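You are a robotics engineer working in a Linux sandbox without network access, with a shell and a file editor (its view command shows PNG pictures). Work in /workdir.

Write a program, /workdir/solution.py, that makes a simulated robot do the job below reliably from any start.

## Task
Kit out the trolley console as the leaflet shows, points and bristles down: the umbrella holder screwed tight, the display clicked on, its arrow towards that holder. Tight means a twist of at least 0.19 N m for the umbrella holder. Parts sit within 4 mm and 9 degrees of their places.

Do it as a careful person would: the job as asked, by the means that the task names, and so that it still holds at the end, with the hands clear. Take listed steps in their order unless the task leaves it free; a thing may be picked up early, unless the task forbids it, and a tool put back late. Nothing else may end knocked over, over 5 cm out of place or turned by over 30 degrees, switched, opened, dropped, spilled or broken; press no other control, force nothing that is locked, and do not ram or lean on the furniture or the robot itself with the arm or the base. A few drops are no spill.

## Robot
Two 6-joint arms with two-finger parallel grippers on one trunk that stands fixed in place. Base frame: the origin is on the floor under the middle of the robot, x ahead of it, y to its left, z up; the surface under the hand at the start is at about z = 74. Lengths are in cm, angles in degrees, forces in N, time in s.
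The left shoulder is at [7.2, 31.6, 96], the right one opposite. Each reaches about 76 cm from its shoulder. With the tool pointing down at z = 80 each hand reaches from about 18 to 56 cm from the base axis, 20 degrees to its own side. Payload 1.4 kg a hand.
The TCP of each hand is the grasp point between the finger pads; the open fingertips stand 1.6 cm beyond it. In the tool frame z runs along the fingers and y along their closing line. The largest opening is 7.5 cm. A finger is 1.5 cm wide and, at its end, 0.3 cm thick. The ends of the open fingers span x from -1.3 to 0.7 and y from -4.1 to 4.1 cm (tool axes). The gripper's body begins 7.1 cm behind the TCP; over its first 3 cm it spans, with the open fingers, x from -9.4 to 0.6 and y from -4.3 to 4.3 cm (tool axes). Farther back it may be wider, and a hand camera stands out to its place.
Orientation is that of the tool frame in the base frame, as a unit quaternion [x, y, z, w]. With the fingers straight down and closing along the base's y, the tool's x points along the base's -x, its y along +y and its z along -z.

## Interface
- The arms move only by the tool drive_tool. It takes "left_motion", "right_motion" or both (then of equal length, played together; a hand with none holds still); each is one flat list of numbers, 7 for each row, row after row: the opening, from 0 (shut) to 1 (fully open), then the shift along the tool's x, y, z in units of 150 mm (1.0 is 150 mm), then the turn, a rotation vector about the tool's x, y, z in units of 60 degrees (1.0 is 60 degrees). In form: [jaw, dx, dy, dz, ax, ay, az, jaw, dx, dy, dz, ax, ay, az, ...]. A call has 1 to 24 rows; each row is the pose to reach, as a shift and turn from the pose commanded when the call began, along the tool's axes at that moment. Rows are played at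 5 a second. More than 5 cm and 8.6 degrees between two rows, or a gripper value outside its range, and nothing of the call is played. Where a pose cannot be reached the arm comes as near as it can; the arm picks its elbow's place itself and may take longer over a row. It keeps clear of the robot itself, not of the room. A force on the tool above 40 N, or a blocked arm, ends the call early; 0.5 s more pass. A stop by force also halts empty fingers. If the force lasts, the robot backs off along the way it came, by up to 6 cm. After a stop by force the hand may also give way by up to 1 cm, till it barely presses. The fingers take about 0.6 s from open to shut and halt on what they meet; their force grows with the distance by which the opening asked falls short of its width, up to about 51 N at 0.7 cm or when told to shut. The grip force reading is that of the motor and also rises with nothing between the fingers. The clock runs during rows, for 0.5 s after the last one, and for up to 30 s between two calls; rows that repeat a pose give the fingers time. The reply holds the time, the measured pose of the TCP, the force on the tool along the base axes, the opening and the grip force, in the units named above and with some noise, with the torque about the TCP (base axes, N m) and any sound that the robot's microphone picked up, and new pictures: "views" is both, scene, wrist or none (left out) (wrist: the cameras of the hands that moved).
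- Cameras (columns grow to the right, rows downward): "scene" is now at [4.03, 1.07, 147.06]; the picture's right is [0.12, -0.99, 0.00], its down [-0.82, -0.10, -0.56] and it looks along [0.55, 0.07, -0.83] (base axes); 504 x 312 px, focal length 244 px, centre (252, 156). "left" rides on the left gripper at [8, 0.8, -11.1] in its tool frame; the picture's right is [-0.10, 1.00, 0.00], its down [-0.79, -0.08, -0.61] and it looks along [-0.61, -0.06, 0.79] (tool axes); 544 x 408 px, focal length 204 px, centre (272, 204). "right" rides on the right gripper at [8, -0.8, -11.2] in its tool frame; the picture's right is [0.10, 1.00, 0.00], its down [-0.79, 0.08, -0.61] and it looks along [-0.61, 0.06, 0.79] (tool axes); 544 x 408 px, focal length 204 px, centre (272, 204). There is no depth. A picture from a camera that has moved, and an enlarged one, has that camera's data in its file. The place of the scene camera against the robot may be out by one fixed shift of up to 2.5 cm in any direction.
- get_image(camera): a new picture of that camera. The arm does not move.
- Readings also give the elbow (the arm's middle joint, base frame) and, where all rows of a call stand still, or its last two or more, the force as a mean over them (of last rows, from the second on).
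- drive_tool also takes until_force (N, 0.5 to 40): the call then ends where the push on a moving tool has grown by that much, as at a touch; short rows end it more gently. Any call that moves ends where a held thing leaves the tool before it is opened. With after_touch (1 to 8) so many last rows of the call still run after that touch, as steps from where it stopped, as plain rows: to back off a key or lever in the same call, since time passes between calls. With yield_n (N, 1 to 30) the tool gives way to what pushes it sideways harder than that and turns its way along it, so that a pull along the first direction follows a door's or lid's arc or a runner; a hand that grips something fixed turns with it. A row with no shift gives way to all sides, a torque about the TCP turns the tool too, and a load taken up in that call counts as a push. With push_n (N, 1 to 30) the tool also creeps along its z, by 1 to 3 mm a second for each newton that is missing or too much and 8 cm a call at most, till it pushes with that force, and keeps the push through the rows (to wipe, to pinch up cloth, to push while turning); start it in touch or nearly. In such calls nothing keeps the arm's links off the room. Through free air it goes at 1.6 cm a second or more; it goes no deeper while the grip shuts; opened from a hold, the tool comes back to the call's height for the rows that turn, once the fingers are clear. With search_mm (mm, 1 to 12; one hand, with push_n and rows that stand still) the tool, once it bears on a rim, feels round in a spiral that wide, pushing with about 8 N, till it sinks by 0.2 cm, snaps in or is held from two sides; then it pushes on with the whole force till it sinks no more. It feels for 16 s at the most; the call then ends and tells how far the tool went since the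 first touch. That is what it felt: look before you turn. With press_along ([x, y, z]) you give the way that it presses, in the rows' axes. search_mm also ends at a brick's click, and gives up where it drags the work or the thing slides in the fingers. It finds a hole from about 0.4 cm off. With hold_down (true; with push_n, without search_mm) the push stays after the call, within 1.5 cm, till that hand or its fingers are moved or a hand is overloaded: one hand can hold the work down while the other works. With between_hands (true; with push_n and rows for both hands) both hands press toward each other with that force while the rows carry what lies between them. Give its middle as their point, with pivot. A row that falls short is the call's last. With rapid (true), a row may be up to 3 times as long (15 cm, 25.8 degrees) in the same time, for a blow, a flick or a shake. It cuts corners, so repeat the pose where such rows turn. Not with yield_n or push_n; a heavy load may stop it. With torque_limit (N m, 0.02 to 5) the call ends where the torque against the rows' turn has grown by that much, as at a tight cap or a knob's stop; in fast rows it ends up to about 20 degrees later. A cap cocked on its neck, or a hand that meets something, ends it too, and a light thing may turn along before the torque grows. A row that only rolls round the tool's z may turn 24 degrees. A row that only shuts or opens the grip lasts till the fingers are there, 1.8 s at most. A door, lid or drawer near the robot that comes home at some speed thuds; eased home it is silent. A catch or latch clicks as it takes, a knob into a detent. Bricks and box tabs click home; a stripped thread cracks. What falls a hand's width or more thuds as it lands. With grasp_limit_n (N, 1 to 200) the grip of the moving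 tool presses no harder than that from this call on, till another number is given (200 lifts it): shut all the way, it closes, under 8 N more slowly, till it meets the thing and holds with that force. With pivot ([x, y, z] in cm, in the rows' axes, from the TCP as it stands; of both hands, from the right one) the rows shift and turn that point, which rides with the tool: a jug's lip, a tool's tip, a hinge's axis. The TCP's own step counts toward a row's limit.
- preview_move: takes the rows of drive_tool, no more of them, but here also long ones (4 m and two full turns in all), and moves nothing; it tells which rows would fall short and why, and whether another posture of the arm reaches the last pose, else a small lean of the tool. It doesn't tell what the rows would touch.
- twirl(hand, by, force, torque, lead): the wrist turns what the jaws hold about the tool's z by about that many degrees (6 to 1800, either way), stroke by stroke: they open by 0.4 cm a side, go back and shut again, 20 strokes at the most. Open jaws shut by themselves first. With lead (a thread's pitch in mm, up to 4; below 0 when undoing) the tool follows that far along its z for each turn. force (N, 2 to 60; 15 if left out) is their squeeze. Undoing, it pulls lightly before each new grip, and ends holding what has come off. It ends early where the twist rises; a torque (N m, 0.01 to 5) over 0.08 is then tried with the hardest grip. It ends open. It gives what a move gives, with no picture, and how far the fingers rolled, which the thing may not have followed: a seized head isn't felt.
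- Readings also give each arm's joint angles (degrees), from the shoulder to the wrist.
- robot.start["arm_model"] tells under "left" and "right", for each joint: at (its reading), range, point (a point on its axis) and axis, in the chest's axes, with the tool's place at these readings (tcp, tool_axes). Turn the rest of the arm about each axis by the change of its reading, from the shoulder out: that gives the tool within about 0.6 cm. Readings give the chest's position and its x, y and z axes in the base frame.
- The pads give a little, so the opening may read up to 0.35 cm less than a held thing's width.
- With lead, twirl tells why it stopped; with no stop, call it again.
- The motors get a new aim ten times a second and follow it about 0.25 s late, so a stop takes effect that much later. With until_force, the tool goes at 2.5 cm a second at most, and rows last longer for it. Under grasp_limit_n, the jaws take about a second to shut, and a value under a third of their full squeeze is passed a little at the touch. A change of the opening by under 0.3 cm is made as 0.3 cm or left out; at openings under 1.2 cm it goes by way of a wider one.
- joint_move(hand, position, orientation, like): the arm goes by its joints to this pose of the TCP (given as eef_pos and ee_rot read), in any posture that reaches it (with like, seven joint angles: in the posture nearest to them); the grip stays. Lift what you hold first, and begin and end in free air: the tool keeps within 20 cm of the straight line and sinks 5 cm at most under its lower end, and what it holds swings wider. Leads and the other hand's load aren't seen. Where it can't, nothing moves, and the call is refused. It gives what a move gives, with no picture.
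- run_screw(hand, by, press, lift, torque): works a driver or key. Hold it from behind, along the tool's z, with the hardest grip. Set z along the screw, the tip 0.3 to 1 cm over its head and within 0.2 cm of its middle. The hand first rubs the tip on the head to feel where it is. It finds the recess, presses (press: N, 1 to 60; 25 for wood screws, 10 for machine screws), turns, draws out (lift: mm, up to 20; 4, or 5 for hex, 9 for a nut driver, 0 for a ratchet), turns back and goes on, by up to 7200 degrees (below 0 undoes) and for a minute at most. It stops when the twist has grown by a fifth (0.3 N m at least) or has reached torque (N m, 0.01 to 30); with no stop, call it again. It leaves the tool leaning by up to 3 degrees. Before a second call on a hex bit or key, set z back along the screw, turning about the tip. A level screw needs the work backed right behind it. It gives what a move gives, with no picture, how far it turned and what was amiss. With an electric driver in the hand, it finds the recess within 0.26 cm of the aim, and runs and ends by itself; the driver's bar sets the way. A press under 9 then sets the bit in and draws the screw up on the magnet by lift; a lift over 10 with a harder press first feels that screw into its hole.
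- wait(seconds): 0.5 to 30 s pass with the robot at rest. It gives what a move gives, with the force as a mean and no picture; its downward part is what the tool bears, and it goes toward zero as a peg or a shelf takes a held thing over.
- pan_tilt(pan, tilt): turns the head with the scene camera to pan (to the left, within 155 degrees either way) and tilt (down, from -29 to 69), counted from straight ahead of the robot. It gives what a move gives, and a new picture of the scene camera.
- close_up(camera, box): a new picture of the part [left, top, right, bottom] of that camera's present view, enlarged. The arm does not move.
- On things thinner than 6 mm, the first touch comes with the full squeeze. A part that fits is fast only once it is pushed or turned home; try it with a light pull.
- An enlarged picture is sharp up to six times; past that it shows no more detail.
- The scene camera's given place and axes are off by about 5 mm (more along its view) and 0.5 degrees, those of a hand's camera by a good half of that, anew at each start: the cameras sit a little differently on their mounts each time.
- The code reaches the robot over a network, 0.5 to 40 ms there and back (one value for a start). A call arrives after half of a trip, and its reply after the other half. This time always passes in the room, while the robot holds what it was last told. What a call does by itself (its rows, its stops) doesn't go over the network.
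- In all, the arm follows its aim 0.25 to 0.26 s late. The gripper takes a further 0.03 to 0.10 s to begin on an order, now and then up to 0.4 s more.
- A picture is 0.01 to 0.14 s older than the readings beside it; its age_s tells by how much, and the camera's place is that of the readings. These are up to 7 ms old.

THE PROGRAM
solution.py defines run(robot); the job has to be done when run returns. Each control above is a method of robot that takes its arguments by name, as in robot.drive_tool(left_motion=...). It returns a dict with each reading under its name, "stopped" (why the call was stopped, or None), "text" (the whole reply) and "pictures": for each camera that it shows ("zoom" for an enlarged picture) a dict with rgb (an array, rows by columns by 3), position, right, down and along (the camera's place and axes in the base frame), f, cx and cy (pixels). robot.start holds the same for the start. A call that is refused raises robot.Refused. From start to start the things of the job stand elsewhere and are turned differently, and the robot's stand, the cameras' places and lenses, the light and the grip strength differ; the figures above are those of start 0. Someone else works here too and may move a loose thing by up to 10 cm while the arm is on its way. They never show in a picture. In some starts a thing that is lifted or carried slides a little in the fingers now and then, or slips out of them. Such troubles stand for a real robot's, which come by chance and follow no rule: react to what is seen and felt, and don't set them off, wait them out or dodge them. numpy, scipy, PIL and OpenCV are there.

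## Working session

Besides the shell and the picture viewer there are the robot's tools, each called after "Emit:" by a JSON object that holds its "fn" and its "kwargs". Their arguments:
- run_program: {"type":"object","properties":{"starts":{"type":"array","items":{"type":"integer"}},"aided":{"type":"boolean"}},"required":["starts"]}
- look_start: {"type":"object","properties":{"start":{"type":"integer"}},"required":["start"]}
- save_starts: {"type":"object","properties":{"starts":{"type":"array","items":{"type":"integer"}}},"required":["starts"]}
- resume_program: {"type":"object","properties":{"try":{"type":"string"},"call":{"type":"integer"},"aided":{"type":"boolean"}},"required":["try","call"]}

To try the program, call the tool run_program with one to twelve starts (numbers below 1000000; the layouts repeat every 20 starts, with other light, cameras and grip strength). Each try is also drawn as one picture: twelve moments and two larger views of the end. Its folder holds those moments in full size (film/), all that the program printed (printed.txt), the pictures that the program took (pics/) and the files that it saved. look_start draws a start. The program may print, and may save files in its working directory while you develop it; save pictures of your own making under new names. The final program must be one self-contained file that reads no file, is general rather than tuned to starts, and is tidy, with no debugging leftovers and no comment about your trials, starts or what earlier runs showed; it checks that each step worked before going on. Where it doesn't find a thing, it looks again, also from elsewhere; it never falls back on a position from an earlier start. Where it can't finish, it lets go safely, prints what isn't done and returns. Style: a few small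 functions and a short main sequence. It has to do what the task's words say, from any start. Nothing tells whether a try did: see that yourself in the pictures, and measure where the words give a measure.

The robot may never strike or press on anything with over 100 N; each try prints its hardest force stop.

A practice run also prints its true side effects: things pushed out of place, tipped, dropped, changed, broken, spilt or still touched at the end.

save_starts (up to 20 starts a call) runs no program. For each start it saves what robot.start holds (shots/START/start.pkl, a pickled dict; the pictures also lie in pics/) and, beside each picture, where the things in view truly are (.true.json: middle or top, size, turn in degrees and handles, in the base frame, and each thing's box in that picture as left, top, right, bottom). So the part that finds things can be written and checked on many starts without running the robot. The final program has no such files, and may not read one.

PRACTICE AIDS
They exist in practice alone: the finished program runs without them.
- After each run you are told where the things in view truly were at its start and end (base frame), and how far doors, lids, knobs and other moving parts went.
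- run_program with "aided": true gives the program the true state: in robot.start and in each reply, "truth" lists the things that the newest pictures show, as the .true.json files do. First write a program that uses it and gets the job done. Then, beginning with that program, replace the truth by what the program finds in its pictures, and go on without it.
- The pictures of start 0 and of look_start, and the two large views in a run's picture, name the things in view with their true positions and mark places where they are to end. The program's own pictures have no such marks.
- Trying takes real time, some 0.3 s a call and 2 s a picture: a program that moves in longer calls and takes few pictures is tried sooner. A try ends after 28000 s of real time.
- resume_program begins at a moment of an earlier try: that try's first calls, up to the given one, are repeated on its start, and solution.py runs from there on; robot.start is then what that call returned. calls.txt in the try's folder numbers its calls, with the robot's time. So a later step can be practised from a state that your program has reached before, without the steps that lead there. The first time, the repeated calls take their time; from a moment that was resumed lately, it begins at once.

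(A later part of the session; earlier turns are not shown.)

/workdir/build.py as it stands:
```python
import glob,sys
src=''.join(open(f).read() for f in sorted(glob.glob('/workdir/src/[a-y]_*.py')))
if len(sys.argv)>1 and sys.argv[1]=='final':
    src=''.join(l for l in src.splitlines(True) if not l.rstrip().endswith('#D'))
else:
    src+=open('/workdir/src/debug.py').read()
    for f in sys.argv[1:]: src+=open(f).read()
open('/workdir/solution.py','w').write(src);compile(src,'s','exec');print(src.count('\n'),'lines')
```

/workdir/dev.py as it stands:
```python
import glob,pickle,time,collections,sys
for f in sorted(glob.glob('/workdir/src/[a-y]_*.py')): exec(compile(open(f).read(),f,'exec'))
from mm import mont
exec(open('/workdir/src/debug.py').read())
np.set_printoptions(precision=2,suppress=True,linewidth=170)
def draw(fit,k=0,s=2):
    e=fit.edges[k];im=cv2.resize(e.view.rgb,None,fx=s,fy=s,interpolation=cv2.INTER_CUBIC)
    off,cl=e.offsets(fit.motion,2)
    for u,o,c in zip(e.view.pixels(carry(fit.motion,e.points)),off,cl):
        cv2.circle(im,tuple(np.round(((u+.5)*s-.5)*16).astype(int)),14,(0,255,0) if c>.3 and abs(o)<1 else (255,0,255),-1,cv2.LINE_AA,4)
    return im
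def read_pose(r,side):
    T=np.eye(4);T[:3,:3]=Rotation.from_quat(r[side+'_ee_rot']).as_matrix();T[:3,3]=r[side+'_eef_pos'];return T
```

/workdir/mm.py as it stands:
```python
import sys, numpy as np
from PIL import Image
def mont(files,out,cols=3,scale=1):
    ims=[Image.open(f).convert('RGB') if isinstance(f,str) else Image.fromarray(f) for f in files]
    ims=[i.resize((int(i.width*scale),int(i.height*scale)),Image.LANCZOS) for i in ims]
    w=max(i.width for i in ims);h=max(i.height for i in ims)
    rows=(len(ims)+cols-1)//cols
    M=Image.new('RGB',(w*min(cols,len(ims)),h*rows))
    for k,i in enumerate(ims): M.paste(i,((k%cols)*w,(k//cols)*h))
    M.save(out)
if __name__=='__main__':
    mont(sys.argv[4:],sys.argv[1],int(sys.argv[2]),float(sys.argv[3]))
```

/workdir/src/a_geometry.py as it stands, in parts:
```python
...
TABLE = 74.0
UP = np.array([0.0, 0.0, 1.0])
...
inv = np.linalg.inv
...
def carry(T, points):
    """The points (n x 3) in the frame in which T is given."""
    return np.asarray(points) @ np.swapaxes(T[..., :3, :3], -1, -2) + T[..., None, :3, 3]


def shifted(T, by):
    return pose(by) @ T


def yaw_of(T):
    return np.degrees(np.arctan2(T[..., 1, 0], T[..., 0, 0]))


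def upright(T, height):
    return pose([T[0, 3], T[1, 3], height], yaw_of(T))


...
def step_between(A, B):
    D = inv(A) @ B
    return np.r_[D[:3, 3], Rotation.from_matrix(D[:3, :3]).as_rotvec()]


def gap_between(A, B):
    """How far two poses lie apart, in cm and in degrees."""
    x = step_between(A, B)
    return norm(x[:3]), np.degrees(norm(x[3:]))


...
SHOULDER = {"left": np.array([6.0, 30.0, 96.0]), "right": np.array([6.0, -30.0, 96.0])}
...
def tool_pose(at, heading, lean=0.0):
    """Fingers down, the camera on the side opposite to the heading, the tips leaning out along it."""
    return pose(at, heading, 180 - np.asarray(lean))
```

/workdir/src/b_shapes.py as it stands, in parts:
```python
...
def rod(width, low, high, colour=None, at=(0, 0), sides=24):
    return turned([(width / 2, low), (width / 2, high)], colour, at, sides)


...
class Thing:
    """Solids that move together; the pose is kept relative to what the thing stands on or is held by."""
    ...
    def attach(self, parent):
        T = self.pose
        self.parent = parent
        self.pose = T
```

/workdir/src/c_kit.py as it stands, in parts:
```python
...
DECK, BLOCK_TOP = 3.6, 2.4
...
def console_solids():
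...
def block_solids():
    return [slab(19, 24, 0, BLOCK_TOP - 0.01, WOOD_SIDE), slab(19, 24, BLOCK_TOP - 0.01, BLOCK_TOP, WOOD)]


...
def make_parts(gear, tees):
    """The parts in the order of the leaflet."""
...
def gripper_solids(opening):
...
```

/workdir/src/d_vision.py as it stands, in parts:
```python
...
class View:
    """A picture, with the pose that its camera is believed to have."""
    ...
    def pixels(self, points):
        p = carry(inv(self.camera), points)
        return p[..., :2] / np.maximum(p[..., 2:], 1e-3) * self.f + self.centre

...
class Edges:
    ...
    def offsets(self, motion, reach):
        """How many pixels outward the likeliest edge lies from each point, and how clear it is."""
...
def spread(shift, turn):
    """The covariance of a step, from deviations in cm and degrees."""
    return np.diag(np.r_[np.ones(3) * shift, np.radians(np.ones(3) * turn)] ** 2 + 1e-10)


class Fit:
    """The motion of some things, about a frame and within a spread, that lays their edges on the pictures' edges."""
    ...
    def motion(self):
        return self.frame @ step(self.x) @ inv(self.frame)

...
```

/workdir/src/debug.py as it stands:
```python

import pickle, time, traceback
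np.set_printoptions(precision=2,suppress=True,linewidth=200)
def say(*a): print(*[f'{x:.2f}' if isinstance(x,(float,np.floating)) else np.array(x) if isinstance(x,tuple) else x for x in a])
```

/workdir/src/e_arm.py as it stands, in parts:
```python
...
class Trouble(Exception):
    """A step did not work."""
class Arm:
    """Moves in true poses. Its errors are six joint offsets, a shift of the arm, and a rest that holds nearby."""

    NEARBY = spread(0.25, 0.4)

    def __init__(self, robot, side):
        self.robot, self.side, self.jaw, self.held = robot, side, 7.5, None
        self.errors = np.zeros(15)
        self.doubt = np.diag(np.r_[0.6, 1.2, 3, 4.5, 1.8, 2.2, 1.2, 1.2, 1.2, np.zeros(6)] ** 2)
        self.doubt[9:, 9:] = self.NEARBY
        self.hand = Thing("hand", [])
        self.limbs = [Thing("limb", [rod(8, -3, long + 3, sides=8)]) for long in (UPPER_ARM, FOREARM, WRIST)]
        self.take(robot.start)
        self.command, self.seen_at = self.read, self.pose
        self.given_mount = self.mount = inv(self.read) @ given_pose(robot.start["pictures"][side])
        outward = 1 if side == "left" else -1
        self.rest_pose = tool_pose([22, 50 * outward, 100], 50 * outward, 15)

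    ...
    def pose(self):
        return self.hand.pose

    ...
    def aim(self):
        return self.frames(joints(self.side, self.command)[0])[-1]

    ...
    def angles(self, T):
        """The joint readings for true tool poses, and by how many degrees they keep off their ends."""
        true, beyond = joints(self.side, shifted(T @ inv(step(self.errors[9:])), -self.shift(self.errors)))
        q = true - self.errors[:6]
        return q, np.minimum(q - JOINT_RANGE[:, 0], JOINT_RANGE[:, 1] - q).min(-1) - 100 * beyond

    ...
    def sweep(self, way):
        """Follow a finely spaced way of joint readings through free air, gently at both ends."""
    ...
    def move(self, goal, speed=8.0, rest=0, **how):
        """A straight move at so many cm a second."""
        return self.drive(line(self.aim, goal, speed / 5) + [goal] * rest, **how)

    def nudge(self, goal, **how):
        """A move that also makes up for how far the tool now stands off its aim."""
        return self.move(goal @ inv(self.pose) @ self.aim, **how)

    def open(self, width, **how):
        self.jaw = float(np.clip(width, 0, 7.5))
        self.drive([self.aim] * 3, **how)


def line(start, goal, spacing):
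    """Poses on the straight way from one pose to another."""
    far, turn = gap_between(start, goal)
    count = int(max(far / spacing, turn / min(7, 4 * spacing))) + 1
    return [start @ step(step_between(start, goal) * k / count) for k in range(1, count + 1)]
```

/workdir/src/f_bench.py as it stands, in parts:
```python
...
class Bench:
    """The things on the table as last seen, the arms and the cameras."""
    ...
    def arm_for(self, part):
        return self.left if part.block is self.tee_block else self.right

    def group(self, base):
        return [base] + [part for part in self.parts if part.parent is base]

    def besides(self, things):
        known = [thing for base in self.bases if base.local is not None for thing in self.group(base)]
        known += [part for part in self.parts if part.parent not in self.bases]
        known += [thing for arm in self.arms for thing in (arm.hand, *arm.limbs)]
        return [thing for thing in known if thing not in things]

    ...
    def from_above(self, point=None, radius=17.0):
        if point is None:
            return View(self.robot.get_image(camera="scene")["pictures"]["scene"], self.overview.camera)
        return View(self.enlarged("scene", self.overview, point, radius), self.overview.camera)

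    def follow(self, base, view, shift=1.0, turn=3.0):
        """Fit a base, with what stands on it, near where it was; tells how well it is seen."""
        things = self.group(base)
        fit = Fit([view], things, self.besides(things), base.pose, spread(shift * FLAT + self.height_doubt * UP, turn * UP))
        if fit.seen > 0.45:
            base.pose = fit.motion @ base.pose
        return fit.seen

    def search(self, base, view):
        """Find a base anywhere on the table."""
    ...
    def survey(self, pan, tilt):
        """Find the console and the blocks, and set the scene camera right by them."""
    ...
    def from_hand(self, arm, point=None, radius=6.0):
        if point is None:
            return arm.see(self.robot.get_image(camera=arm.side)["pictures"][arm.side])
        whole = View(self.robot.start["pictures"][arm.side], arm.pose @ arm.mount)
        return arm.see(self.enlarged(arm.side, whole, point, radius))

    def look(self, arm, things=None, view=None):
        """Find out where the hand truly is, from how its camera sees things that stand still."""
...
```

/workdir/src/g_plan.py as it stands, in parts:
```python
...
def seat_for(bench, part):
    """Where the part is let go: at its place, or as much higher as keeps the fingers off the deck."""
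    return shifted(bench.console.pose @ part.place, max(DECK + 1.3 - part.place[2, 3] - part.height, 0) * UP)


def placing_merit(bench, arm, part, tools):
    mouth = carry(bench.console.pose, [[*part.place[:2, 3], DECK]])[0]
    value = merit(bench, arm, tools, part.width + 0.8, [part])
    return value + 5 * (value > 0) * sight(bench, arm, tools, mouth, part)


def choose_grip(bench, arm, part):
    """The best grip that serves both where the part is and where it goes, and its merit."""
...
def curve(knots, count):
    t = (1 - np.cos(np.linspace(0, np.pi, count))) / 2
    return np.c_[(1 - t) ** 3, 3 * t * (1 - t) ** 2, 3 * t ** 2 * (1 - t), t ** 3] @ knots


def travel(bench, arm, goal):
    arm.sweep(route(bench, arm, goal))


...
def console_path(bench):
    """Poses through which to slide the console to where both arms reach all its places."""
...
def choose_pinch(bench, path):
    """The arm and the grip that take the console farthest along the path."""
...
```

```bash
cd /workdir && sed -i 's/NEARBY = spread(0.25, 0.4)/NEARBY = spread(0.4, 0.7)/; s/1.8, 2.2, 1.2, 1.2, 1.2,/1.8, 2.2, 0.7, 0.7, 0.6,/' src/e_arm.py && cat > src/h_steps.py <<'E'


# ---------------------------------------------------------------- getting ready

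def rest(bench, arm):
    if gap_between(arm.aim, arm.rest_pose)[0] > 5:
        travel(bench, arm, arm.rest_pose)


def calibrate(bench, arm):
    """Learn where the hand's camera sits, from the fingers in its picture, and how the arm's readings err."""
    inward = -1 if arm is bench.left else 1
    views = []
    for y, heading, lean in ((0, -20, 15), (15, 60, 25)):
        goal = tool_pose(SHOULDER[arm.side] + [34, y * inward, 1], heading * inward, lean)
        arm.sweep(curve(arm.angles(np.array([arm.aim, arm.aim, goal, goal]))[0], 400))
        views.append(bench.look(arm))
    for view in views:
        view.camera = arm.pose @ arm.mount
    fit = Fit(views, [arm.hand], [], view.camera, spread([0.3, 0.3, 0.55], 0.3))
    keep("fingers", fit)  #D
    arm.mount = inv(fit.motion @ arm.pose) @ view.camera
    arm.doubt[6:9, 6:9] += 0.3 * np.eye(3)
    bench.look(arm)
    rest(bench, arm)


def refind(bench, base):
    """Look where a base stands now."""
    if bench.follow(base, bench.from_above(base.pose[:3, 3] + 3 * UP), 1.5, 5) < 0.55:
        bench.search(base, bench.from_above())


def reach(bench, arm, thing, grip, opening, over):
    """Bring the open fingers down round a thing, looking on the way."""
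    arm.jaw = opening
    travel(bench, arm, shifted(thing.pose @ grip, over * UP))
    bench.look(arm)
    arm.move(shifted(thing.pose @ grip, (over - 0.5) * UP))
    arm.move(thing.pose @ grip, speed=4)
    for _ in range(4):
        bench.look(arm, bench.group(thing.parent or thing))
        say(" reach", step_between(thing.pose @ grip, arm.pose) * [1, 1, 1, 57, 57, 57], arm.force)  #D
        if gap_between(arm.pose, thing.pose @ grip)[0] < 0.15:
            break
        arm.nudge(thing.pose @ grip)


def drag(bench, arm, base, path):
    """Slide a gripped base through poses; the soft arm is told to go as much farther as it lags."""
    grip = inv(base.pose) @ arm.pose
    for goal in [*path[1:], path[-1], path[-1]]:
        arm.nudge(goal @ grip, speed=5)
        base.pose = upright(arm.pose @ inv(grip), TABLE)
        say(" drag", step_between(goal, arm.pose @ inv(grip)) * [1, 1, 1, 57, 57, 57], gap_between(arm.pose, arm.aim), arm.force, arm.moment, arm.opening, arm.reply["stopped"])  #D
        if gap_between(arm.pose, arm.aim)[0] > 7:
            break
    arm.move(base.pose @ grip)


def bring_console_near(bench):
    for _ in range(6):
        path = console_path(bench)
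        if len(path) < 3:
            return
        arm, grip, width, count = choose_pinch(bench, path)
        say("pinch", arm.side, width, count, len(path))  #D
        reach(bench, arm, bench.console, grip, width + 1.8, 4)
        arm.open(0)
        drag(bench, arm, bench.console, path[:count])
        arm.open(width + 1.5)
        arm.move(shifted(arm.aim, 3 * UP))
        rest(bench, arm)
        before = bench.console.pose  #D
        for base in bench.bases:
            refind(bench, base)
        say("console", bench.console.pose[:2, 3], yaw_of(bench.console.pose), gap_between(before, bench.console.pose))  #D


# ---------------------------------------------------------------- taking and placing

def pick(bench, arm, part):
    grip, value = choose_grip(bench, arm, part)
    if value < 0:
        raise Trouble(f"the {part.name} is out of reach")
    reach(bench, arm, part, grip, part.width + 1.8, part.length - part.height + 3)
    arm.open(0)
    view = bench.look(arm, [t for t in bench.group(part.parent) if t is not part])
    say("gripped", arm.opening, arm.reply[arm.side + "_grasp_force"])  #D
    part.attach(arm.hand)
    arm.held = part
    arm.move(shifted(arm.aim, LIFT * UP), speed=4)
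    measure(bench, arm, part, bench.group(part.block), 1)
    say("lifted", arm.opening, arm.force, arm.pose[:3, 3] - arm.aim[:3, 3])  #D


def measure(bench, arm, part, ground, loose):
    """See by two cameras where the hand is and how the part sits in it."""
    close = bench.look(arm, ground, bench.from_hand(arm, carry(part.pose, [UP])[0], 8))
    above = bench.from_above(part.middle, 10)
    fit = Fit([above], ground, bench.besides(ground), part.pose, spread(0.2, 0.3))
    above.camera = inv(fit.motion) @ above.camera
    doubt = spread(loose * np.array([0.4, 0.15, 0.4]), loose * np.array([2, 6, 1.5]))
    fit = Fit([close, above], [part], bench.besides([part]), arm.pose @ PAD, doubt)
    keep(part.name, fit, part, bench.besides([part]))  #D
    part.pose = fit.motion @ part.pose
    return fit.seen


def aligned(part, place, spin):
    """The pose of a part at a place; a round one keeps the given spin about its axis."""
    return place @ pose(yaw=spin) if part.round else place


def hover(bench, arm, part):
    seat = seat_for(bench, part)
    spins = pose(yaw=np.arange(0, 360, 10) if part.round else [0])
    value = placing_merit(bench, arm, part, seat @ spins @ inv(part.local))
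    seat = seat @ spins[value.argmax()]
    mouth = upright(seat, TABLE + DECK)
    say("hover", value.max(), arm.angles(seat @ inv(part.local))[0])  #D
    travel(bench, arm, shifted(mouth, 2.5 * UP) @ inv(part.local))
    bench.look(arm, [bench.console])
    measure(bench, arm, part, [bench.console], 1)
    return seat


def insert(bench, arm, part):
    seat = hover(bench, arm, part)
    mouth = upright(seat, TABLE + DECK)
    for height in (1.2, 0.6, 0.3, 0.2, -0.3, -1.0):
        goal = shifted(mouth, height * UP)
        arm.nudge(goal @ inv(part.local), speed=3)
        measure(bench, arm, part, [bench.console], 0.3)
        say(" servo", height, step_between(goal, part.pose) * [1, 1, 1, 57, 57, 57], arm.pose[:3, 3] - arm.aim[:3, 3], arm.force)  #D
    arm.nudge(shifted(seat, 0.2 * UP) @ inv(part.local), speed=3)
    say(" down", step_between(seat, part.pose) * [1, 1, 1, 57, 57, 57], arm.force)  #D
    release(bench, arm, part)


def release(bench, arm, part):
    arm.open(part.width + 1.0)
    arm.held, part.parent, part.local = None, bench.console, part.place
    arm.move(shifted(arm.aim, (part.length - part.height + 2.5) * UP), speed=5)
    close = bench.look(arm, [bench.console], bench.from_hand(arm, part.middle, 8))
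    fit = Fit([close, bench.from_above(part.middle, 10)], [part], bench.besides([part]), part.pose, spread([0.1, 0.1, 0.5], 3))
    keep("seated " + part.name, fit)  #D
    part.pose = fit.motion @ part.pose
E
cat >> src/debug.py <<'E'
KEPT=[];COUNT=[0]
def overlay(fit,k):
    e=fit.edges[k];im=cv2.resize(e.view.rgb,None,fx=2,fy=2,interpolation=cv2.INTER_CUBIC)
    off,cl=e.offsets(fit.motion,2)
    for u,o,c in zip(e.view.pixels(carry(fit.motion,e.points)),off,cl):
        cv2.circle(im,tuple(np.round(((np.clip(u,-99,9999)+.5)*2-.5)*16).astype(int).tolist()),18,(0,255,0) if c>.3 and abs(o)<1 else (255,0,255),-1,cv2.LINE_AA,4)
    return im
def keep(name,fit,part=None,others=None):
    COUNT[0]+=1
    say(f'  [{COUNT[0]}]',name,fit.seen,fit.count,fit.x*[1,1,1,57,57,57])
    for k in range(len(fit.edges)): cv2.imwrite(f'f{COUNT[0]:04d}_{k}.jpg',overlay(fit,k)[...,::-1],[cv2.IMWRITE_JPEG_QUALITY,75])
    if part is not None:
        KEPT.append(dict(n=COUNT[0],name=name,pose=fit.motion@part.pose,frame=fit.frame,others=[(t.name,t.pose,len(t.solids) and float(t.solids[3 if t.name=='hand' else 0].points[:,1].min()),float(t.solids[0].points[:,2].max())) for t in others],
            views=[(cv2.imencode('.jpg',e.view.rgb,[cv2.IMWRITE_JPEG_QUALITY,97,cv2.IMWRITE_JPEG_SAMPLING_FACTOR,cv2.IMWRITE_JPEG_SAMPLING_FACTOR_444])[1],e.view.f,e.view.centre,e.view.camera) for e in fit.edges]))
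def guarded(fn):
    def run(robot):
        t=time.time()
        try: fn(robot)
        except Exception: print(traceback.format_exc())
        pickle.dump(KEPT,open('kept.pkl','wb'));print('real',time.time()-t,'cpu',time.process_time());print(' '*3000)
    return run
E
cat > src/exp1.py <<'E'
@guarded
def run(robot):
    b=Bench(robot)
    for a in b.arms: a.sweep(curve(a.angles(np.array([a.aim, a.aim, a.rest_pose, a.rest_pose]))[0], 400))
    b.survey(0,56);say('edge',b.table_edge)
    for a in b.arms: calibrate(b,a)
    bring_console_near(b)
    for p in b.parts[2:]:
        a=b.arm_for(p)
        for o in b.arms:
            if o is not a: rest(b,o)
        try:
            pick(b,a,p);insert(b,a,p)
        except Trouble as e:
            say('TROUBLE',e)
            if a.held: raise
    for o in b.arms: rest(b,o)
E
python3 build.py src/exp1.py
```

```text
1156 lines
```

Emit:
{"fn": "run_program", "kwargs": {"starts": [13], "aided": true}}

```text
start 13: the program ran to its end; ended at 624 s after 643 calls; force stops 0; side effects: tc tee1 is still touched; picture: runs/009_start13/film.png
truly, at the start (base frame, cm): trolley console middle [51.5, -0.7, 76.4], turned 40.0 degrees; match ball middle [57.2, 19.9, 78.0], turned 174.0 degrees; match ball middle [58.5, 32.2, 78.0], turned -136.0 degrees; match ball middle [57.9, 26.1, 78.0], turned -86.0 degrees; long tee middle [40.9, 25.7, 77.9], turned -96.0 degrees; long tee middle [40.4, 21.3, 77.9], turned -96.0 degrees; marker pen middle [44.9, 20.8, 79.2], turned -96.0 degrees; marker chip middle [50.6, 22.4, 76.4], turned -96.0 degrees; pitch fork middle [36.2, -28.8, 78.2], turned -76.0 degrees; groove cleaner middle [37.3, -33.6, 78.9], turned -76.0 degrees; laser finder middle [47.7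, -27.1, 81.5], turned -76.0 degrees; score card middle [56.5, -32.8, 79.9], turned -76.0 degrees; distance display middle [39.8, -39.2, 77.2], turned -76.0 degrees; umbrella holder middle [46.9, -37.4, 81.1], turned -76.0 degrees; gear block middle [46.0, -31.9, 75.2], turned -76.0 degrees; tee block middle [50.1, 26.9, 75.2], turned -96.0 degrees
truly, at the end (base frame, cm): trolley console middle [38.2, 0.6, 76.4], turned -90.0 degrees; match ball middle [32.8, 10.8, 78.1], turned -109.0 degrees; match ball middle [38.1, 10.8, 78.1], turned -60.0 degrees; match ball middle [43.7, 11.0, 78.1], turned -76.0 degrees; long tee middle [41.9, 34.4, 77.9], turned -96.0 degrees; long tee middle [31.6, 0.7, 83.6], turned -90.0 degrees; long tee middle [31.7, -2.3, 78.3], turned -89.0 degrees; score pencil middle [39.4, 6.3, 79.3], turned 61.0 degrees; marker pen middle [43.2, 6.2, 79.6], turned -50.0 degrees; marker chip middle [35.2, 4.6, 78.0], turned -90.0 degrees; marker chip middle [35.3, -1.4, 78.0], turned -90.0 degrees; pitch fork middle [33.2, -5.1, 78.0], turned 4.0 degrees; groove cleaner middle [35.5, -6.6, 79.4], turned -60.0 degrees; laser finder middle [40.4, -0.3, 79.9], turned -89.0 degrees; score card middle [45.3, -0.7, 80.3], turned -90.0 degrees; distance display middle [39.8, -39.2, 77.2], turned -76.0 degrees
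```

```bash
cd /workdir && f=runs/009_start13/printed.txt; wc $f; grep -v '\] look' $f | sed 's/  */ /g' | cut -c1-150 | awk '!/ drag/ || NR%3==0' | head -75; tail -n 12 $f | cut -c1-200; ls runs/009_start13 | wc; du -sh runs/009_start13; df -h . | tail -1
```

```text
  611  6989 41912 runs/009_start13/printed.txt
console [0.76 0.39 0.36 0.41 0.33 0.36] [0.84 0.4 ]
gear block [0.7 0.33 0.37 0.4 0.4 0.34] [0.67 0.34]
tee block [0.68 0.44 0.43 0.42 0.36 0.43] [0.72 0.37]
-2.31 0.75 [ 0.02 -0.01 0. -0.16 -0.2 0.02]
-2.31 0.75 [ 0.01 -0.01 -0.01 -0.05 -0.05 0.01]
-2.31 0.75 [ 0.01 -0. -0.01 -0.02 -0.02 0. ]
edge 28.38
 [3] fingers 0.76 300 [ 0.11 -0.07 -0.52 0.03 0. -0.02]
route 1 42.17 [3.5 3.5 3.5 3.5 3.5 3.5 3.5 3.5 3.5 3.5]
 [7] fingers 0.74 282 [ 0.09 -0.15 -0.04 -0.01 0.02 -0.06]
route 1 43.46 [3.5 3.5 3.5 3.5 3.5 3.5 3.5 3.5 3.5 3.5]
console goal [37.92 0.8 ] -88.16 28.08 [22. 22. 18. 21. 22. 22. 22. 22. 22. 22. 22.]
room 2.00 0.45 18
pinch left 4.60 18 18
route 1 64.24 [3.5 3.5 3.5 3.5 3.5 3.5 3.5 3.5 3.31 2.57]
 reach [-0.02 -0.04 -0.18 0.05 -0.04 0.08] [-0.9 0.6 1.8]
 reach [ 0.05 -0.03 0.05 0.01 -0.04 0.08] [ 0.5 -0.3 1.2]
 drag [ 0.02 0.16 -0.04 0.14 1.07 3.69] [0.38 3.78] [-1.9 -0.9 2. ] [ 0.1 -0.11 0.7 ] 4.62 None
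 drag [ 0.22 0.04 -0.12 0.07 -0.45 -0.14] [0.27 2.86] [-8.3 2.2 -1.3] [ 0.41 -0.06 0.42] 4.64 None
 drag [-0.15 0.24 -0. 0.3 0.26 -0.34] [0.62 2.55] [11.6 -5.3 -3.4] [0.39 0.09 0.41] 4.62 None
 drag [ 0.33 0.1 -0.04 0.05 -0.74 -0.69] [0.84 3.03] [ 7.6 -4.2 -1.2] [ 0.27 -0.13 0.34] 4.62 None
 drag [-0.27 0.02 -0.06 0.35 0.81 -0.18] [1.16 3.14] [ 0.9 0.9 -3.7] [-0.06 -0.64 0.17] 4.62 None
 drag [ 0.16 0.21 0.07 0.34 -0. 0.77] [0.88 3.17] [ 6.1 -1.5 0.8] [ 0.16 -0.21 0.37] 4.62 None
 drag [ 0.22 0.01 0.03 -0.08 -0.76 -0.84] [1.22 3.02] [-2.6 0.9 -0.5] [-0.34 -0.56 0. ] 4.62 None
route 1 72.88 [1.54 2.25 3.5 3.5 3.5 3.5 3.5 3.5 3.5 3.5 ]
console [38.22 0.7 ] -89.66 [0.3 0.65]
console goal [38.22 -0.8 ] -89.66 1.50 [22. 22. 18. 22. 22. 22. 22. 22. 22. 22. 22.]
room 2.00 1.00 2
orange ball heading 0 lean 8 merit 47.90
route 1 51.83 [3.5 3.5 3.5 3.5 3.5 3.5 3.5 3.5 3.42 3.2 ]
 reach [-0.15 0.23 -0.25 -0.2 -0.3 0.05] [ 0.7 -0.7 1.4]
 reach [ 0.08 -0.04 0.28 0.07 0.1 -0.01] [11.2 -0.9 -1.6]
 reach [ 0.01 0.15 -0.19 -0.27 0.08 0.05] [-4.6 0.7 0.1]
 reach [ 0.03 -0.01 -0.06 0.13 0.05 0.01] [-3.7 0.4 -0.3]
gripped 4.16 59.20
 [19] orange ball 0.81 138 [-0.02 0.01 0.1 0.07 -0.4 -0.02]
lifted 4.16 [10.2 -0.2 -2. ] [-0.06 -0.05 -0.05]
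hover 30.80 [-28.78 40.25 90.34 42.54 6.99 59.08]
route 1 25.19 [2.71 2.97 3.09 2.95 3.5 3.5 3.5 3.5 2.85 2.51]
 [22] orange ball 0.76 124 [ 0. 0. 0.02 -0.1 0.6 0.04]
 [24] orange ball 0.77 124 [ 0. -0. 0.01 0. 0.02 0. ]
 servo 1.20 [-0.05 0.07 0.04 -0. 0.12 0.13] [-0. -0.04 0.1 ] [ 1.5 -1.1 1. ]
 [26] orange ball 0.79 123 [ 0. 0. 0. -0. -0.06 0. ]
 servo 0.60 [-0.03 -0.02 -0.03 0.02 0.05 0.13] [-0.03 -0.03 0.04] [-0.1 0.7 1.4]
 [28] orange ball 0.80 125 [-0. -0. 0.01 -0.01 0.06 0.01]
 servo 0.30 [ 0. -0.03 0.01 0.05 0.02 0.14] [-0.01 -0.03 0.04] [ 0.4 -0.1 0.5]
 [30] orange ball 0.79 126 [-0.01 -0.01 0.03 0. 0.02 0.01]
 servo 0.20 [ 0.01 -0.04 0.03 0.13 -0.04 0.16] [-0.05 -0.02 0.11] [-0.5 -0.5 2.7]
 [32] orange ball 0.78 125 [-0. 0. 0. 0. -0.03 -0. ]
 servo -0.30 [ 0.02 -0.02 -0.04 0.03 -0.06 -0.19] [-0.04 -0.04 0.04] [-0.5 0.5 1.5]
 [34] orange ball 0.73 124 [-0. -0. -0. -0. -0.08 0. ]
 servo -1.00 [ 0.03 -0.02 0.04 0.22 -0.15 -0.18] [-0.08 0.01 0.07] [ 0.1 -0.3 1.8]
 down [ 0. 0.03 0.12 -0.29 0.09 0.03] [-6.1 2.8 1.2]
 [36] seated orange ball 0.69 126 [-0.03 0.05 -0.05 -1.46 -0.91 0.09]
yellow ball heading 0 lean 8 merit 47.90
route 1 30.38 [3.22 3.5 3.5 3.5 3.5 3.5 3.5 3.5 3.31 2.96]
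 reach [ 0.13 0.04 -0.06 -0.08 -0.04 -0.1 ] [ 9.1 1.2 -0.9]
gripped 4.16 58.90
 [41] yellow ball 0.74 137 [ 0.08 0.17 -0.04 0.03 1.12 -0. ]
lifted 4.16 [-10.5 -0.6 -1.1] [-0.06 -0.05 -0.08]
hover 30.80 [-30.29 29.76 108.15 30.34 -1.19 -12.44]
route 1 38.02 [2.88 3.42 3.5 3.5 3.5 2.92 3.5 3.5 3.04 2.51]
 [44] yellow ball 0.78 153 [ 0.01 0.03 -0.01 0.1 0.1 0.01]
 [46] yellow ball 0.71 154 [0. 0.01 0.01 0.01 0.02 0. ]
 servo 1.20 [-0.01 0. 0.03 0.15 -0.04 0.25] [-0.16 -0.05 0.04] [0.4 0.5 0.4]
 [48] yellow ball 0.74 154 [ 0. -0. -0. 0.02 0.03 -0. ]
 servo 0.60 [ 0.02 -0.01 0.06 0.13 0.01 0.25] [-0.11 -0.02 0.1 ] [-0.2 0.1 1. ]
 [50] yellow ball 0.70 154 [ 0. -0. -0. 0.02 0.09 -0. ]
 servo 0.30 [ 0.02 0.01 0.02 0.16 0.09 -0.09] [-0.09 -0.01 0.1 ] [-0.3 0.7 1.1]
 [52] yellow ball 0.71 154 [ 0. -0. 0. 0.02 0.07 -0. ]
 servo 0.20 [-0.01 0.02 -0.05 0.17 0.22 -0.08] [-0.08 -0.04 0.04] [-4.2 2.5 0.3]
 [54] yellow ball 0.72 154 [-0. -0. 0. 0.01 0.05 -0. ]
 servo -0.30 [-0.03 -0.08 0.02 -0.23 0.14 -0.14] [-0.05 -0.02 0.03] [-1.6 0.9 1.7]
 [56] yellow ball 0.69 151 [ 0.01 0. -0.03 0. 0.23 -0. ]
 servo -1.00 [ 0. -0.04 0.02 -0.24 -0.06 -0.15] [-0.15 -0.12 0.06] [ 0.8 -1.1 0.9]
                ~~~~~~^^^^^^^
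  File "solution.py", line 1095, in insert
    seat = hover(bench, arm, part)
  File "solution.py", line 1089, in hover
    bench.look(arm, [bench.console])
    ~~~~~~~~~~^^^^^^^^^^^^^^^^^^^^^^
  File "solution.py", line 779, in look
    raise Trouble("things are not where they were")
<run_path>.Trouble: things are not where they were

real 591.9728972911835 cpu 61.866508005
                                                                                                                                                                                                        
    462     462    5522
134M	runs/009_start13
/dev/vda        252G  2.0G   80G   3% /
```

```bash
cd /workdir && f=runs/009_start13/printed.txt; sed -n '/^score card heading/,$p' $f | sed 's/  */ /g; s/\b0\././g' | awk '/heading|gripped|seated|servo -1|servo .20|TROUBLE/ {print} /lifted/{print prev} /look .[0-5]/{print} {prev=$0}' | cut -c1-110
```

```text
score card heading 180 lean 8 merit 47.39
 [82] look .59 836 [ .36 -.6 -.2 -.12 .18 .57]
 [83] look .51 790 [ .14 .16 -.03 -.11 -.31 .16]
 [84] look .51 793 [ .01 .04 -.04 .01 -.14 -. ]
 [85] look .53 722 [-.02 .06 .03 .16 -.07 -. ]
gripped .06 58.70
 [87] score card .78 345 [ .06 .05 -.22 -.32 -.01 .14]
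 servo .20 [-.03 -.02 .12 -.15 .11 .07] [-.1 . .03] [-.6 -1.3 -.6]
 servo -1.00 [-.1 .05 .18 .13 .31 .1 ] [-.06 -.01 .09] [2.4 1.9 1.1]
 [104] seated score card .82 349 [ . .05 .05 -.35 .14 .08]
laser finder heading 180 lean 8 merit 46.87
 [106] look .55 642 [-.02 . .06 -.02 -.17 .11]
 [107] look .54 644 [ .04 -.01 .01 -.02 -.06 .06]
 [108] look .52 446 [-.06 .01 -.1 -.01 .04 -.13]
gripped 3.72 58.60
 [110] laser finder .59 454 [ .08 -.01 -.04 .27 -.89 .65]
 servo .20 [ .07 -.05 -.03 -.1 -.18 -.09] [-.14 -.01 -.06] [ 2.9 3.2 -1.9]
 servo -1.00 [ .05 -.04 -.13 .03 -.61 -.14] [-.05 .05 .05] [-3.9 -3.7 -1.5]
 [127] seated laser finder .71 458 [ . -.01 -.07 -.23 .06 .7 ]
marker pen heading 0 lean 8 merit 46.02
gripped 1.22 59.00
 [133] marker pen .56 183 [ .05 -.05 .03 .01 -1.52 -.08]
 servo .20 [.03 .02 .06 .18 .06 .21] [-.11 -.02 -.08] [-.9 .7 -.5]
 servo -1.00 [ .04 .06 .16 .12 -.1 -.13] [.01 .05 .11] [ .3 -.5 1.3]
 [150] seated marker pen .63 144 [-.01 -. -.23 .1 . -.2 ]
score pencil heading 0 lean 8 merit 46.92
gripped .61 58.80
 [156] score pencil .59 129 [ .04 -.07 .03 .17 -1.54 -.04]
 [157] look .57 327 [.19 .17 .16 .21 .18 .17]
 servo .20 [-.12 -.04 .06 .01 .26 -.07] [-.01 -.07 .1 ] [ .4 -.6 2. ]
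 servo -1.00 [ .09 -. . -.11 -.19 .01] [-.14 -.02 .02] [-3.6 3.7 .2]
 [173] seated score pencil .59 107 [ .03 .02 -.01 .43 -1.05 -.04]
blue chip heading 0 lean 8 merit 46.18
gripped .23 59.00
 [178] blue chip .81 108 [ .12 .11 .01 -.57 1.02 .46]
 [179] look .58 343 [-.35 -.28 .01 .1 -.16 . ]
 servo .20 [ .13 .02 .11 -.02 -.23 .17] [-.04 -.05 .02] [-2.2 3. 1.2]
 servo -1.00 [-.04 -.05 .05 -.15 .23 -.1 ] [-.09 -.04 .06] [-.3 -.5 1.9]
 [195] seated blue chip .74 86 [-.04 .03 -.03 .27 -1.17 -.23]
red chip heading 0 lean 8 merit 46.16
gripped .23 58.70
 [200] red chip .80 102 [ .05 .03 -.03 -.12 .19 -.1 ]
 [201] look .56 295 [-.3 -.14 .13 .12 -.06 -. ]
 [202] look .58 336 [-.04 -.01 -.01 .01 -.06 .08]
 [204] look .57 338 [-.04 -.09 .04 -.12 -.04 -.02]
 [206] look .56 347 [ .01 . -.03 -.04 -.06 -. ]
 servo .20 [ .07 -.03 .01 .15 -.33 -.09] [-.05 -.03 -.08] [-1.4 .1 .3]
 [212] look .55 333 [-.01 -.03 .1 .08 -. -.03]
 [214] look .58 290 [ .06 .08 -.07 .05 .04 -.05]
 servo -1.00 [ .05 -.04 .06 -.15 .11 -.06] [-.02 . .08] [-1.5 .8 .5]
 [216] look .51 356 [-.06 -.04 -.04 .01 -.05 -.06]
 [217] seated red chip .81 84 [-.04 -.02 . .87 -1.23 -.3 ]
groove cleaner heading 0 lean 8 merit 47.90
gripped 1.61 59.10
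 [221] look .53 424 [-.2 .16 -.01 .51 .28 .03]
 [222] groove cleaner .53 177 [ .23 -.01 .1 -.34 -3.04 .03]
 servo .20 [-.04 .09 .02 -.16 .16 .02] [.05 .05 .1 ] [-5.5 -2.2 -.3]
 servo -1.00 [ .1 .03 -.03 .17 .01 .09] [.01 .04 .13] [-3.3 -2.7 -.5]
 [239] seated groove cleaner .72 120 [-.01 .01 -.47 -.17 .22 .02]
pitch fork heading 180 lean 8 merit 46.71
gripped .80 58.80
 [245] pitch fork .42 144 [-.16 -.06 .15 -.45 -2.27 .36]
 [247] look .56 484 [-.04 -.01 -.01 -.11 .13 -.01]
 [249] look .57 428 [-.15 .05 -.01 -.08 .13 -.22]
 [251] look .54 452 [ . .03 .03 -.01 -.03 .03]
 [253] look .54 433 [-.02 -.02 -.04 -.03 .07 -.05]
 [255] look .52 445 [-. .03 .01 .03 .03 .01]
 servo .20 [-.06 .03 .03 .15 -.09 -.14] [-.05 .08 .07] [-2.6 -3.7 -.5]
 [257] look .58 410 [ .07 -.07 .01 -.09 -.01 .06]
 [259] look .54 435 [ .1 .01 .13 -.15 .05 .16]
 servo -1.00 [-.03 -.02 .65 .39 -.14 -.09] [-.09 -.02 .62] [-2.6 -.8 16.8]
 [262] seated pitch fork .20 99 [ .01 .04 -.03 -2.08 -.07 -.23]
short tee 1 heading 180 lean 15 merit 44.03
gripped .97 58.90
 [267] short tee 1 .81 108 [ .14 .08 -.14 1.39 -.14 -.21]
 [268] look .59 297 [-.29 -.3 -.16 .17 .28 .22]
 servo .20 [-.04 .11 .06 -.07 .15 .02] [-.05 .05 -.02] [ 1.1 -2.9 1.9]
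 servo -1.00 [-2.48 -.27 .82 -.45 4.73 .01] [ .72 -1.64 1.1 ] [-.5 -.9 11.1]
 [283] look .51 324 [-.24 -.03 -.18 -.02 -.38 .03]
 [284] seated short tee 1 .40 51 [-. .02 .18 -1.22 .11 .03]
short tee 2 heading 135 lean 8 merit 46.24
 [287] look .58 297 [ . -. -.02 -.01 .02 -.01]
gripped .97 58.50
 [288] look .56 296 [ .01 -.02 -.07 -. .06 -.16]
 [289] short tee 2 .81 80 [-.08 -.05 .1 .24 -.34 -.02]
 servo .20 [-.08 .18 -.17 .1 .22 -.13] [-.15 .03 -.16] [ 2.7 -3.2 -.1]
 servo -1.00 [-.14 .12 .31 .51 .14 -.31] [-.26 -.1 .31] [ 1.5 -2.7 7. ]
 [306] seated short tee 2 .48 42 [ .02 . .07 -.28 2.07 .04]
long tee 1 heading 0 lean 8 merit 47.86
gripped .97 58.90
 [312] long tee 1 .51 119 [-.1 . .07 .01 .9 . ]
 [313] look .53 283 [-.13 -.13 -.01 .18 -.32 .01]
 [322] look .59 360 [ .03 . .06 .03 -. -.01]
 servo .20 [.09 .05 .16 .13 .03 .17] [ . -.06 .05] [-2.1 2.3 .1]
 [324] look .58 352 [-.02 -.04 -.01 .04 -.07 .01]
 servo -1.00 [-.02 -.02 .08 .14 -.01 -.22] [-.02 -. .1 ] [-.4 .2 1.4]
 [328] look .58 355 [ .01 -.02 -.06 -.01 -.08 -.03]
 [329] seated long tee 1 .63 73 [-.01 -.03 .1 .03 .02 -.04]
long tee 2 heading 0 lean 8 merit 46.64
gripped .97 58.70
 [335] long tee 2 .58 121 [ .04 .02 .02 -.42 .5 .04]
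 [336] look .46 295 [-.19 -.17 .08 .13 -.33 .02]
TROUBLE things are not where they were
```

```bash
cd /workdir && d=runs/009_start13; ns=$(grep -B1 lifted $d/printed.txt | grep -E 'card|finder|pen|blue chip|cleaner|fork|short tee 1|long tee 1' | sed 's/ *\[\([0-9]*\)\].*/\1/'); python3 mm.py pics/a.png 3 .55 $(for n in $ns; do printf "$d/f%04d_0.jpg " $((n+3)); done)
```

```text
(no output)
```

View /workdir/pics/a.png

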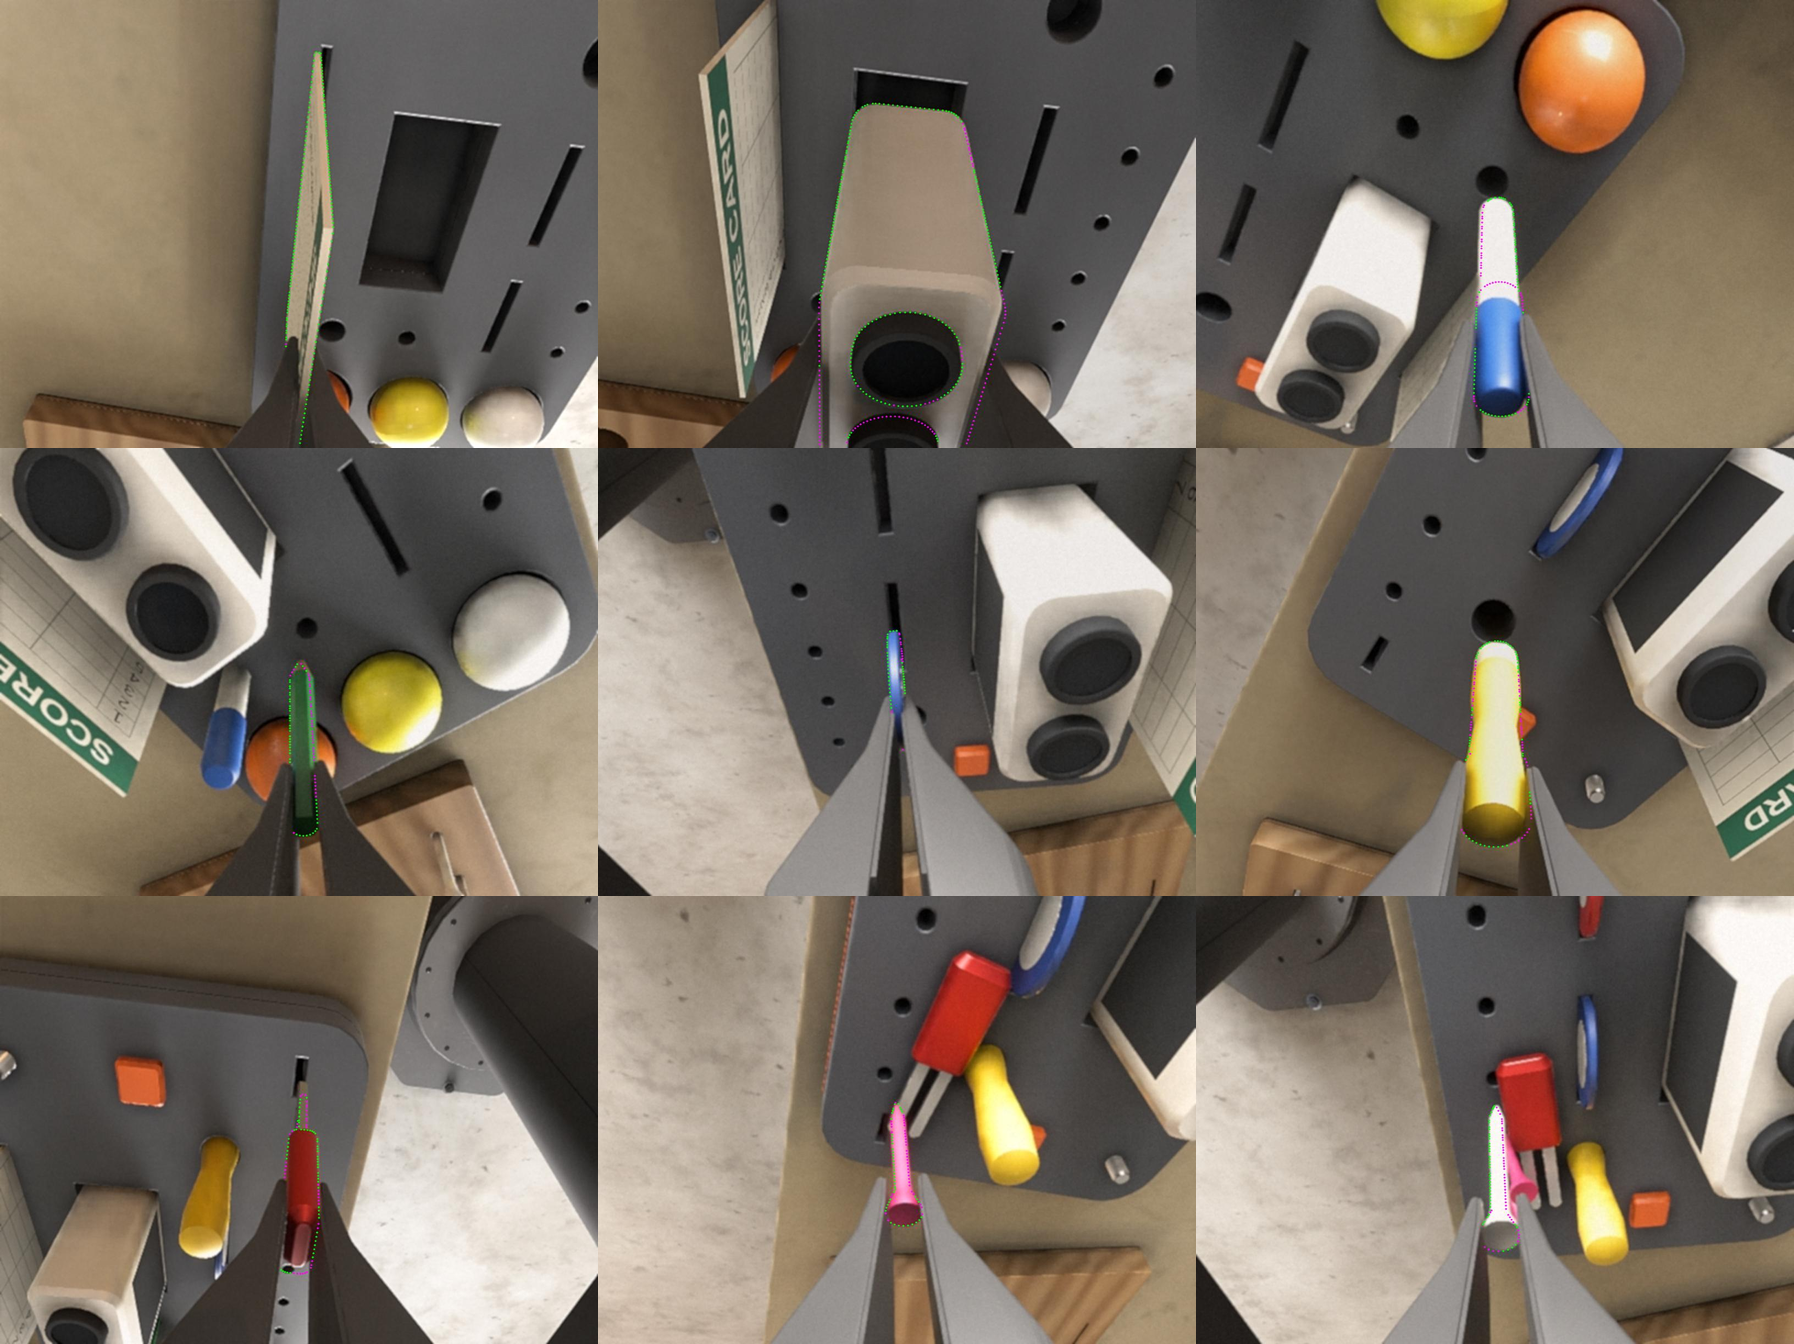

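```bash
cd /workdir && cat > kept.py <<'E'
from refine import *
import inspect
defaults=lambda fn:{k:v.default for k,v in inspect.signature(fn).parameters.items() if v.default is not inspect._empty}
PARTS={p.name:p for p in make_parts(None,None)}
SOL={n:p.solids for n,p in PARTS.items()};SOL.update({'console':console_solids(),'gear block':block_solids(),'tee block':block_solids()})
def load(*dirs):
    return [dict(k,d=d) for d in dirs for k in pickle.load(open(d+'/kept.pkl','rb'))]
def views(k): return [View(dict(rgb=cv2.imdecode(j,1),f=f,cx=c[0]+.5,cy=c[1]+.5),C) for j,f,c,C in k['views']]
def others(k): return [Thing(n,gripper_solids(round(2*y+.05,1)) if n=='hand' else [rod(8,-3,z,sides=8)] if n=='limb' else SOL[n],T) for n,T,y,z in k['others']]
def side(k,v,s=50,w=3,h=11,flat=False):
    T=k['pose'];e=(inv(T)@v.camera)[:3,3]
    if not flat: T=T@pose(yaw=np.degrees(np.arctan2(e[1],e[0]))+90)
    X,Z=np.meshgrid((np.arange(w*s)+.5)/s-w/2,h-1-(np.arange(h*s)+.5)/s)
    u=v.pixels(carry(T,np.stack([X,0*X,Z],-1))).astype('f');im=cv2.remap(v.rgb,u,None,cv2.INTER_CUBIC)
    for z in range(h): cv2.line(im,(0,(h-1-z)*s),(w*s,(h-1-z)*s),(0,160,0) if z%5 else (255,255,0))
    return im
E
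cat > t15.py <<'E'
from kept import *
K=load('runs/009_start13');ims=[]
for n in ('marker pen','score pencil','groove cleaner','pitch fork','short tee 2','long tee 1'):
    for k in [k for k in K if k['name']==n][:2]: ims.append(side(k,views(k)[-1],flat='fork' in n))
mont(ims,'pics/a.png',12)
E
python3 t15.py
```

```text
(no output)
```

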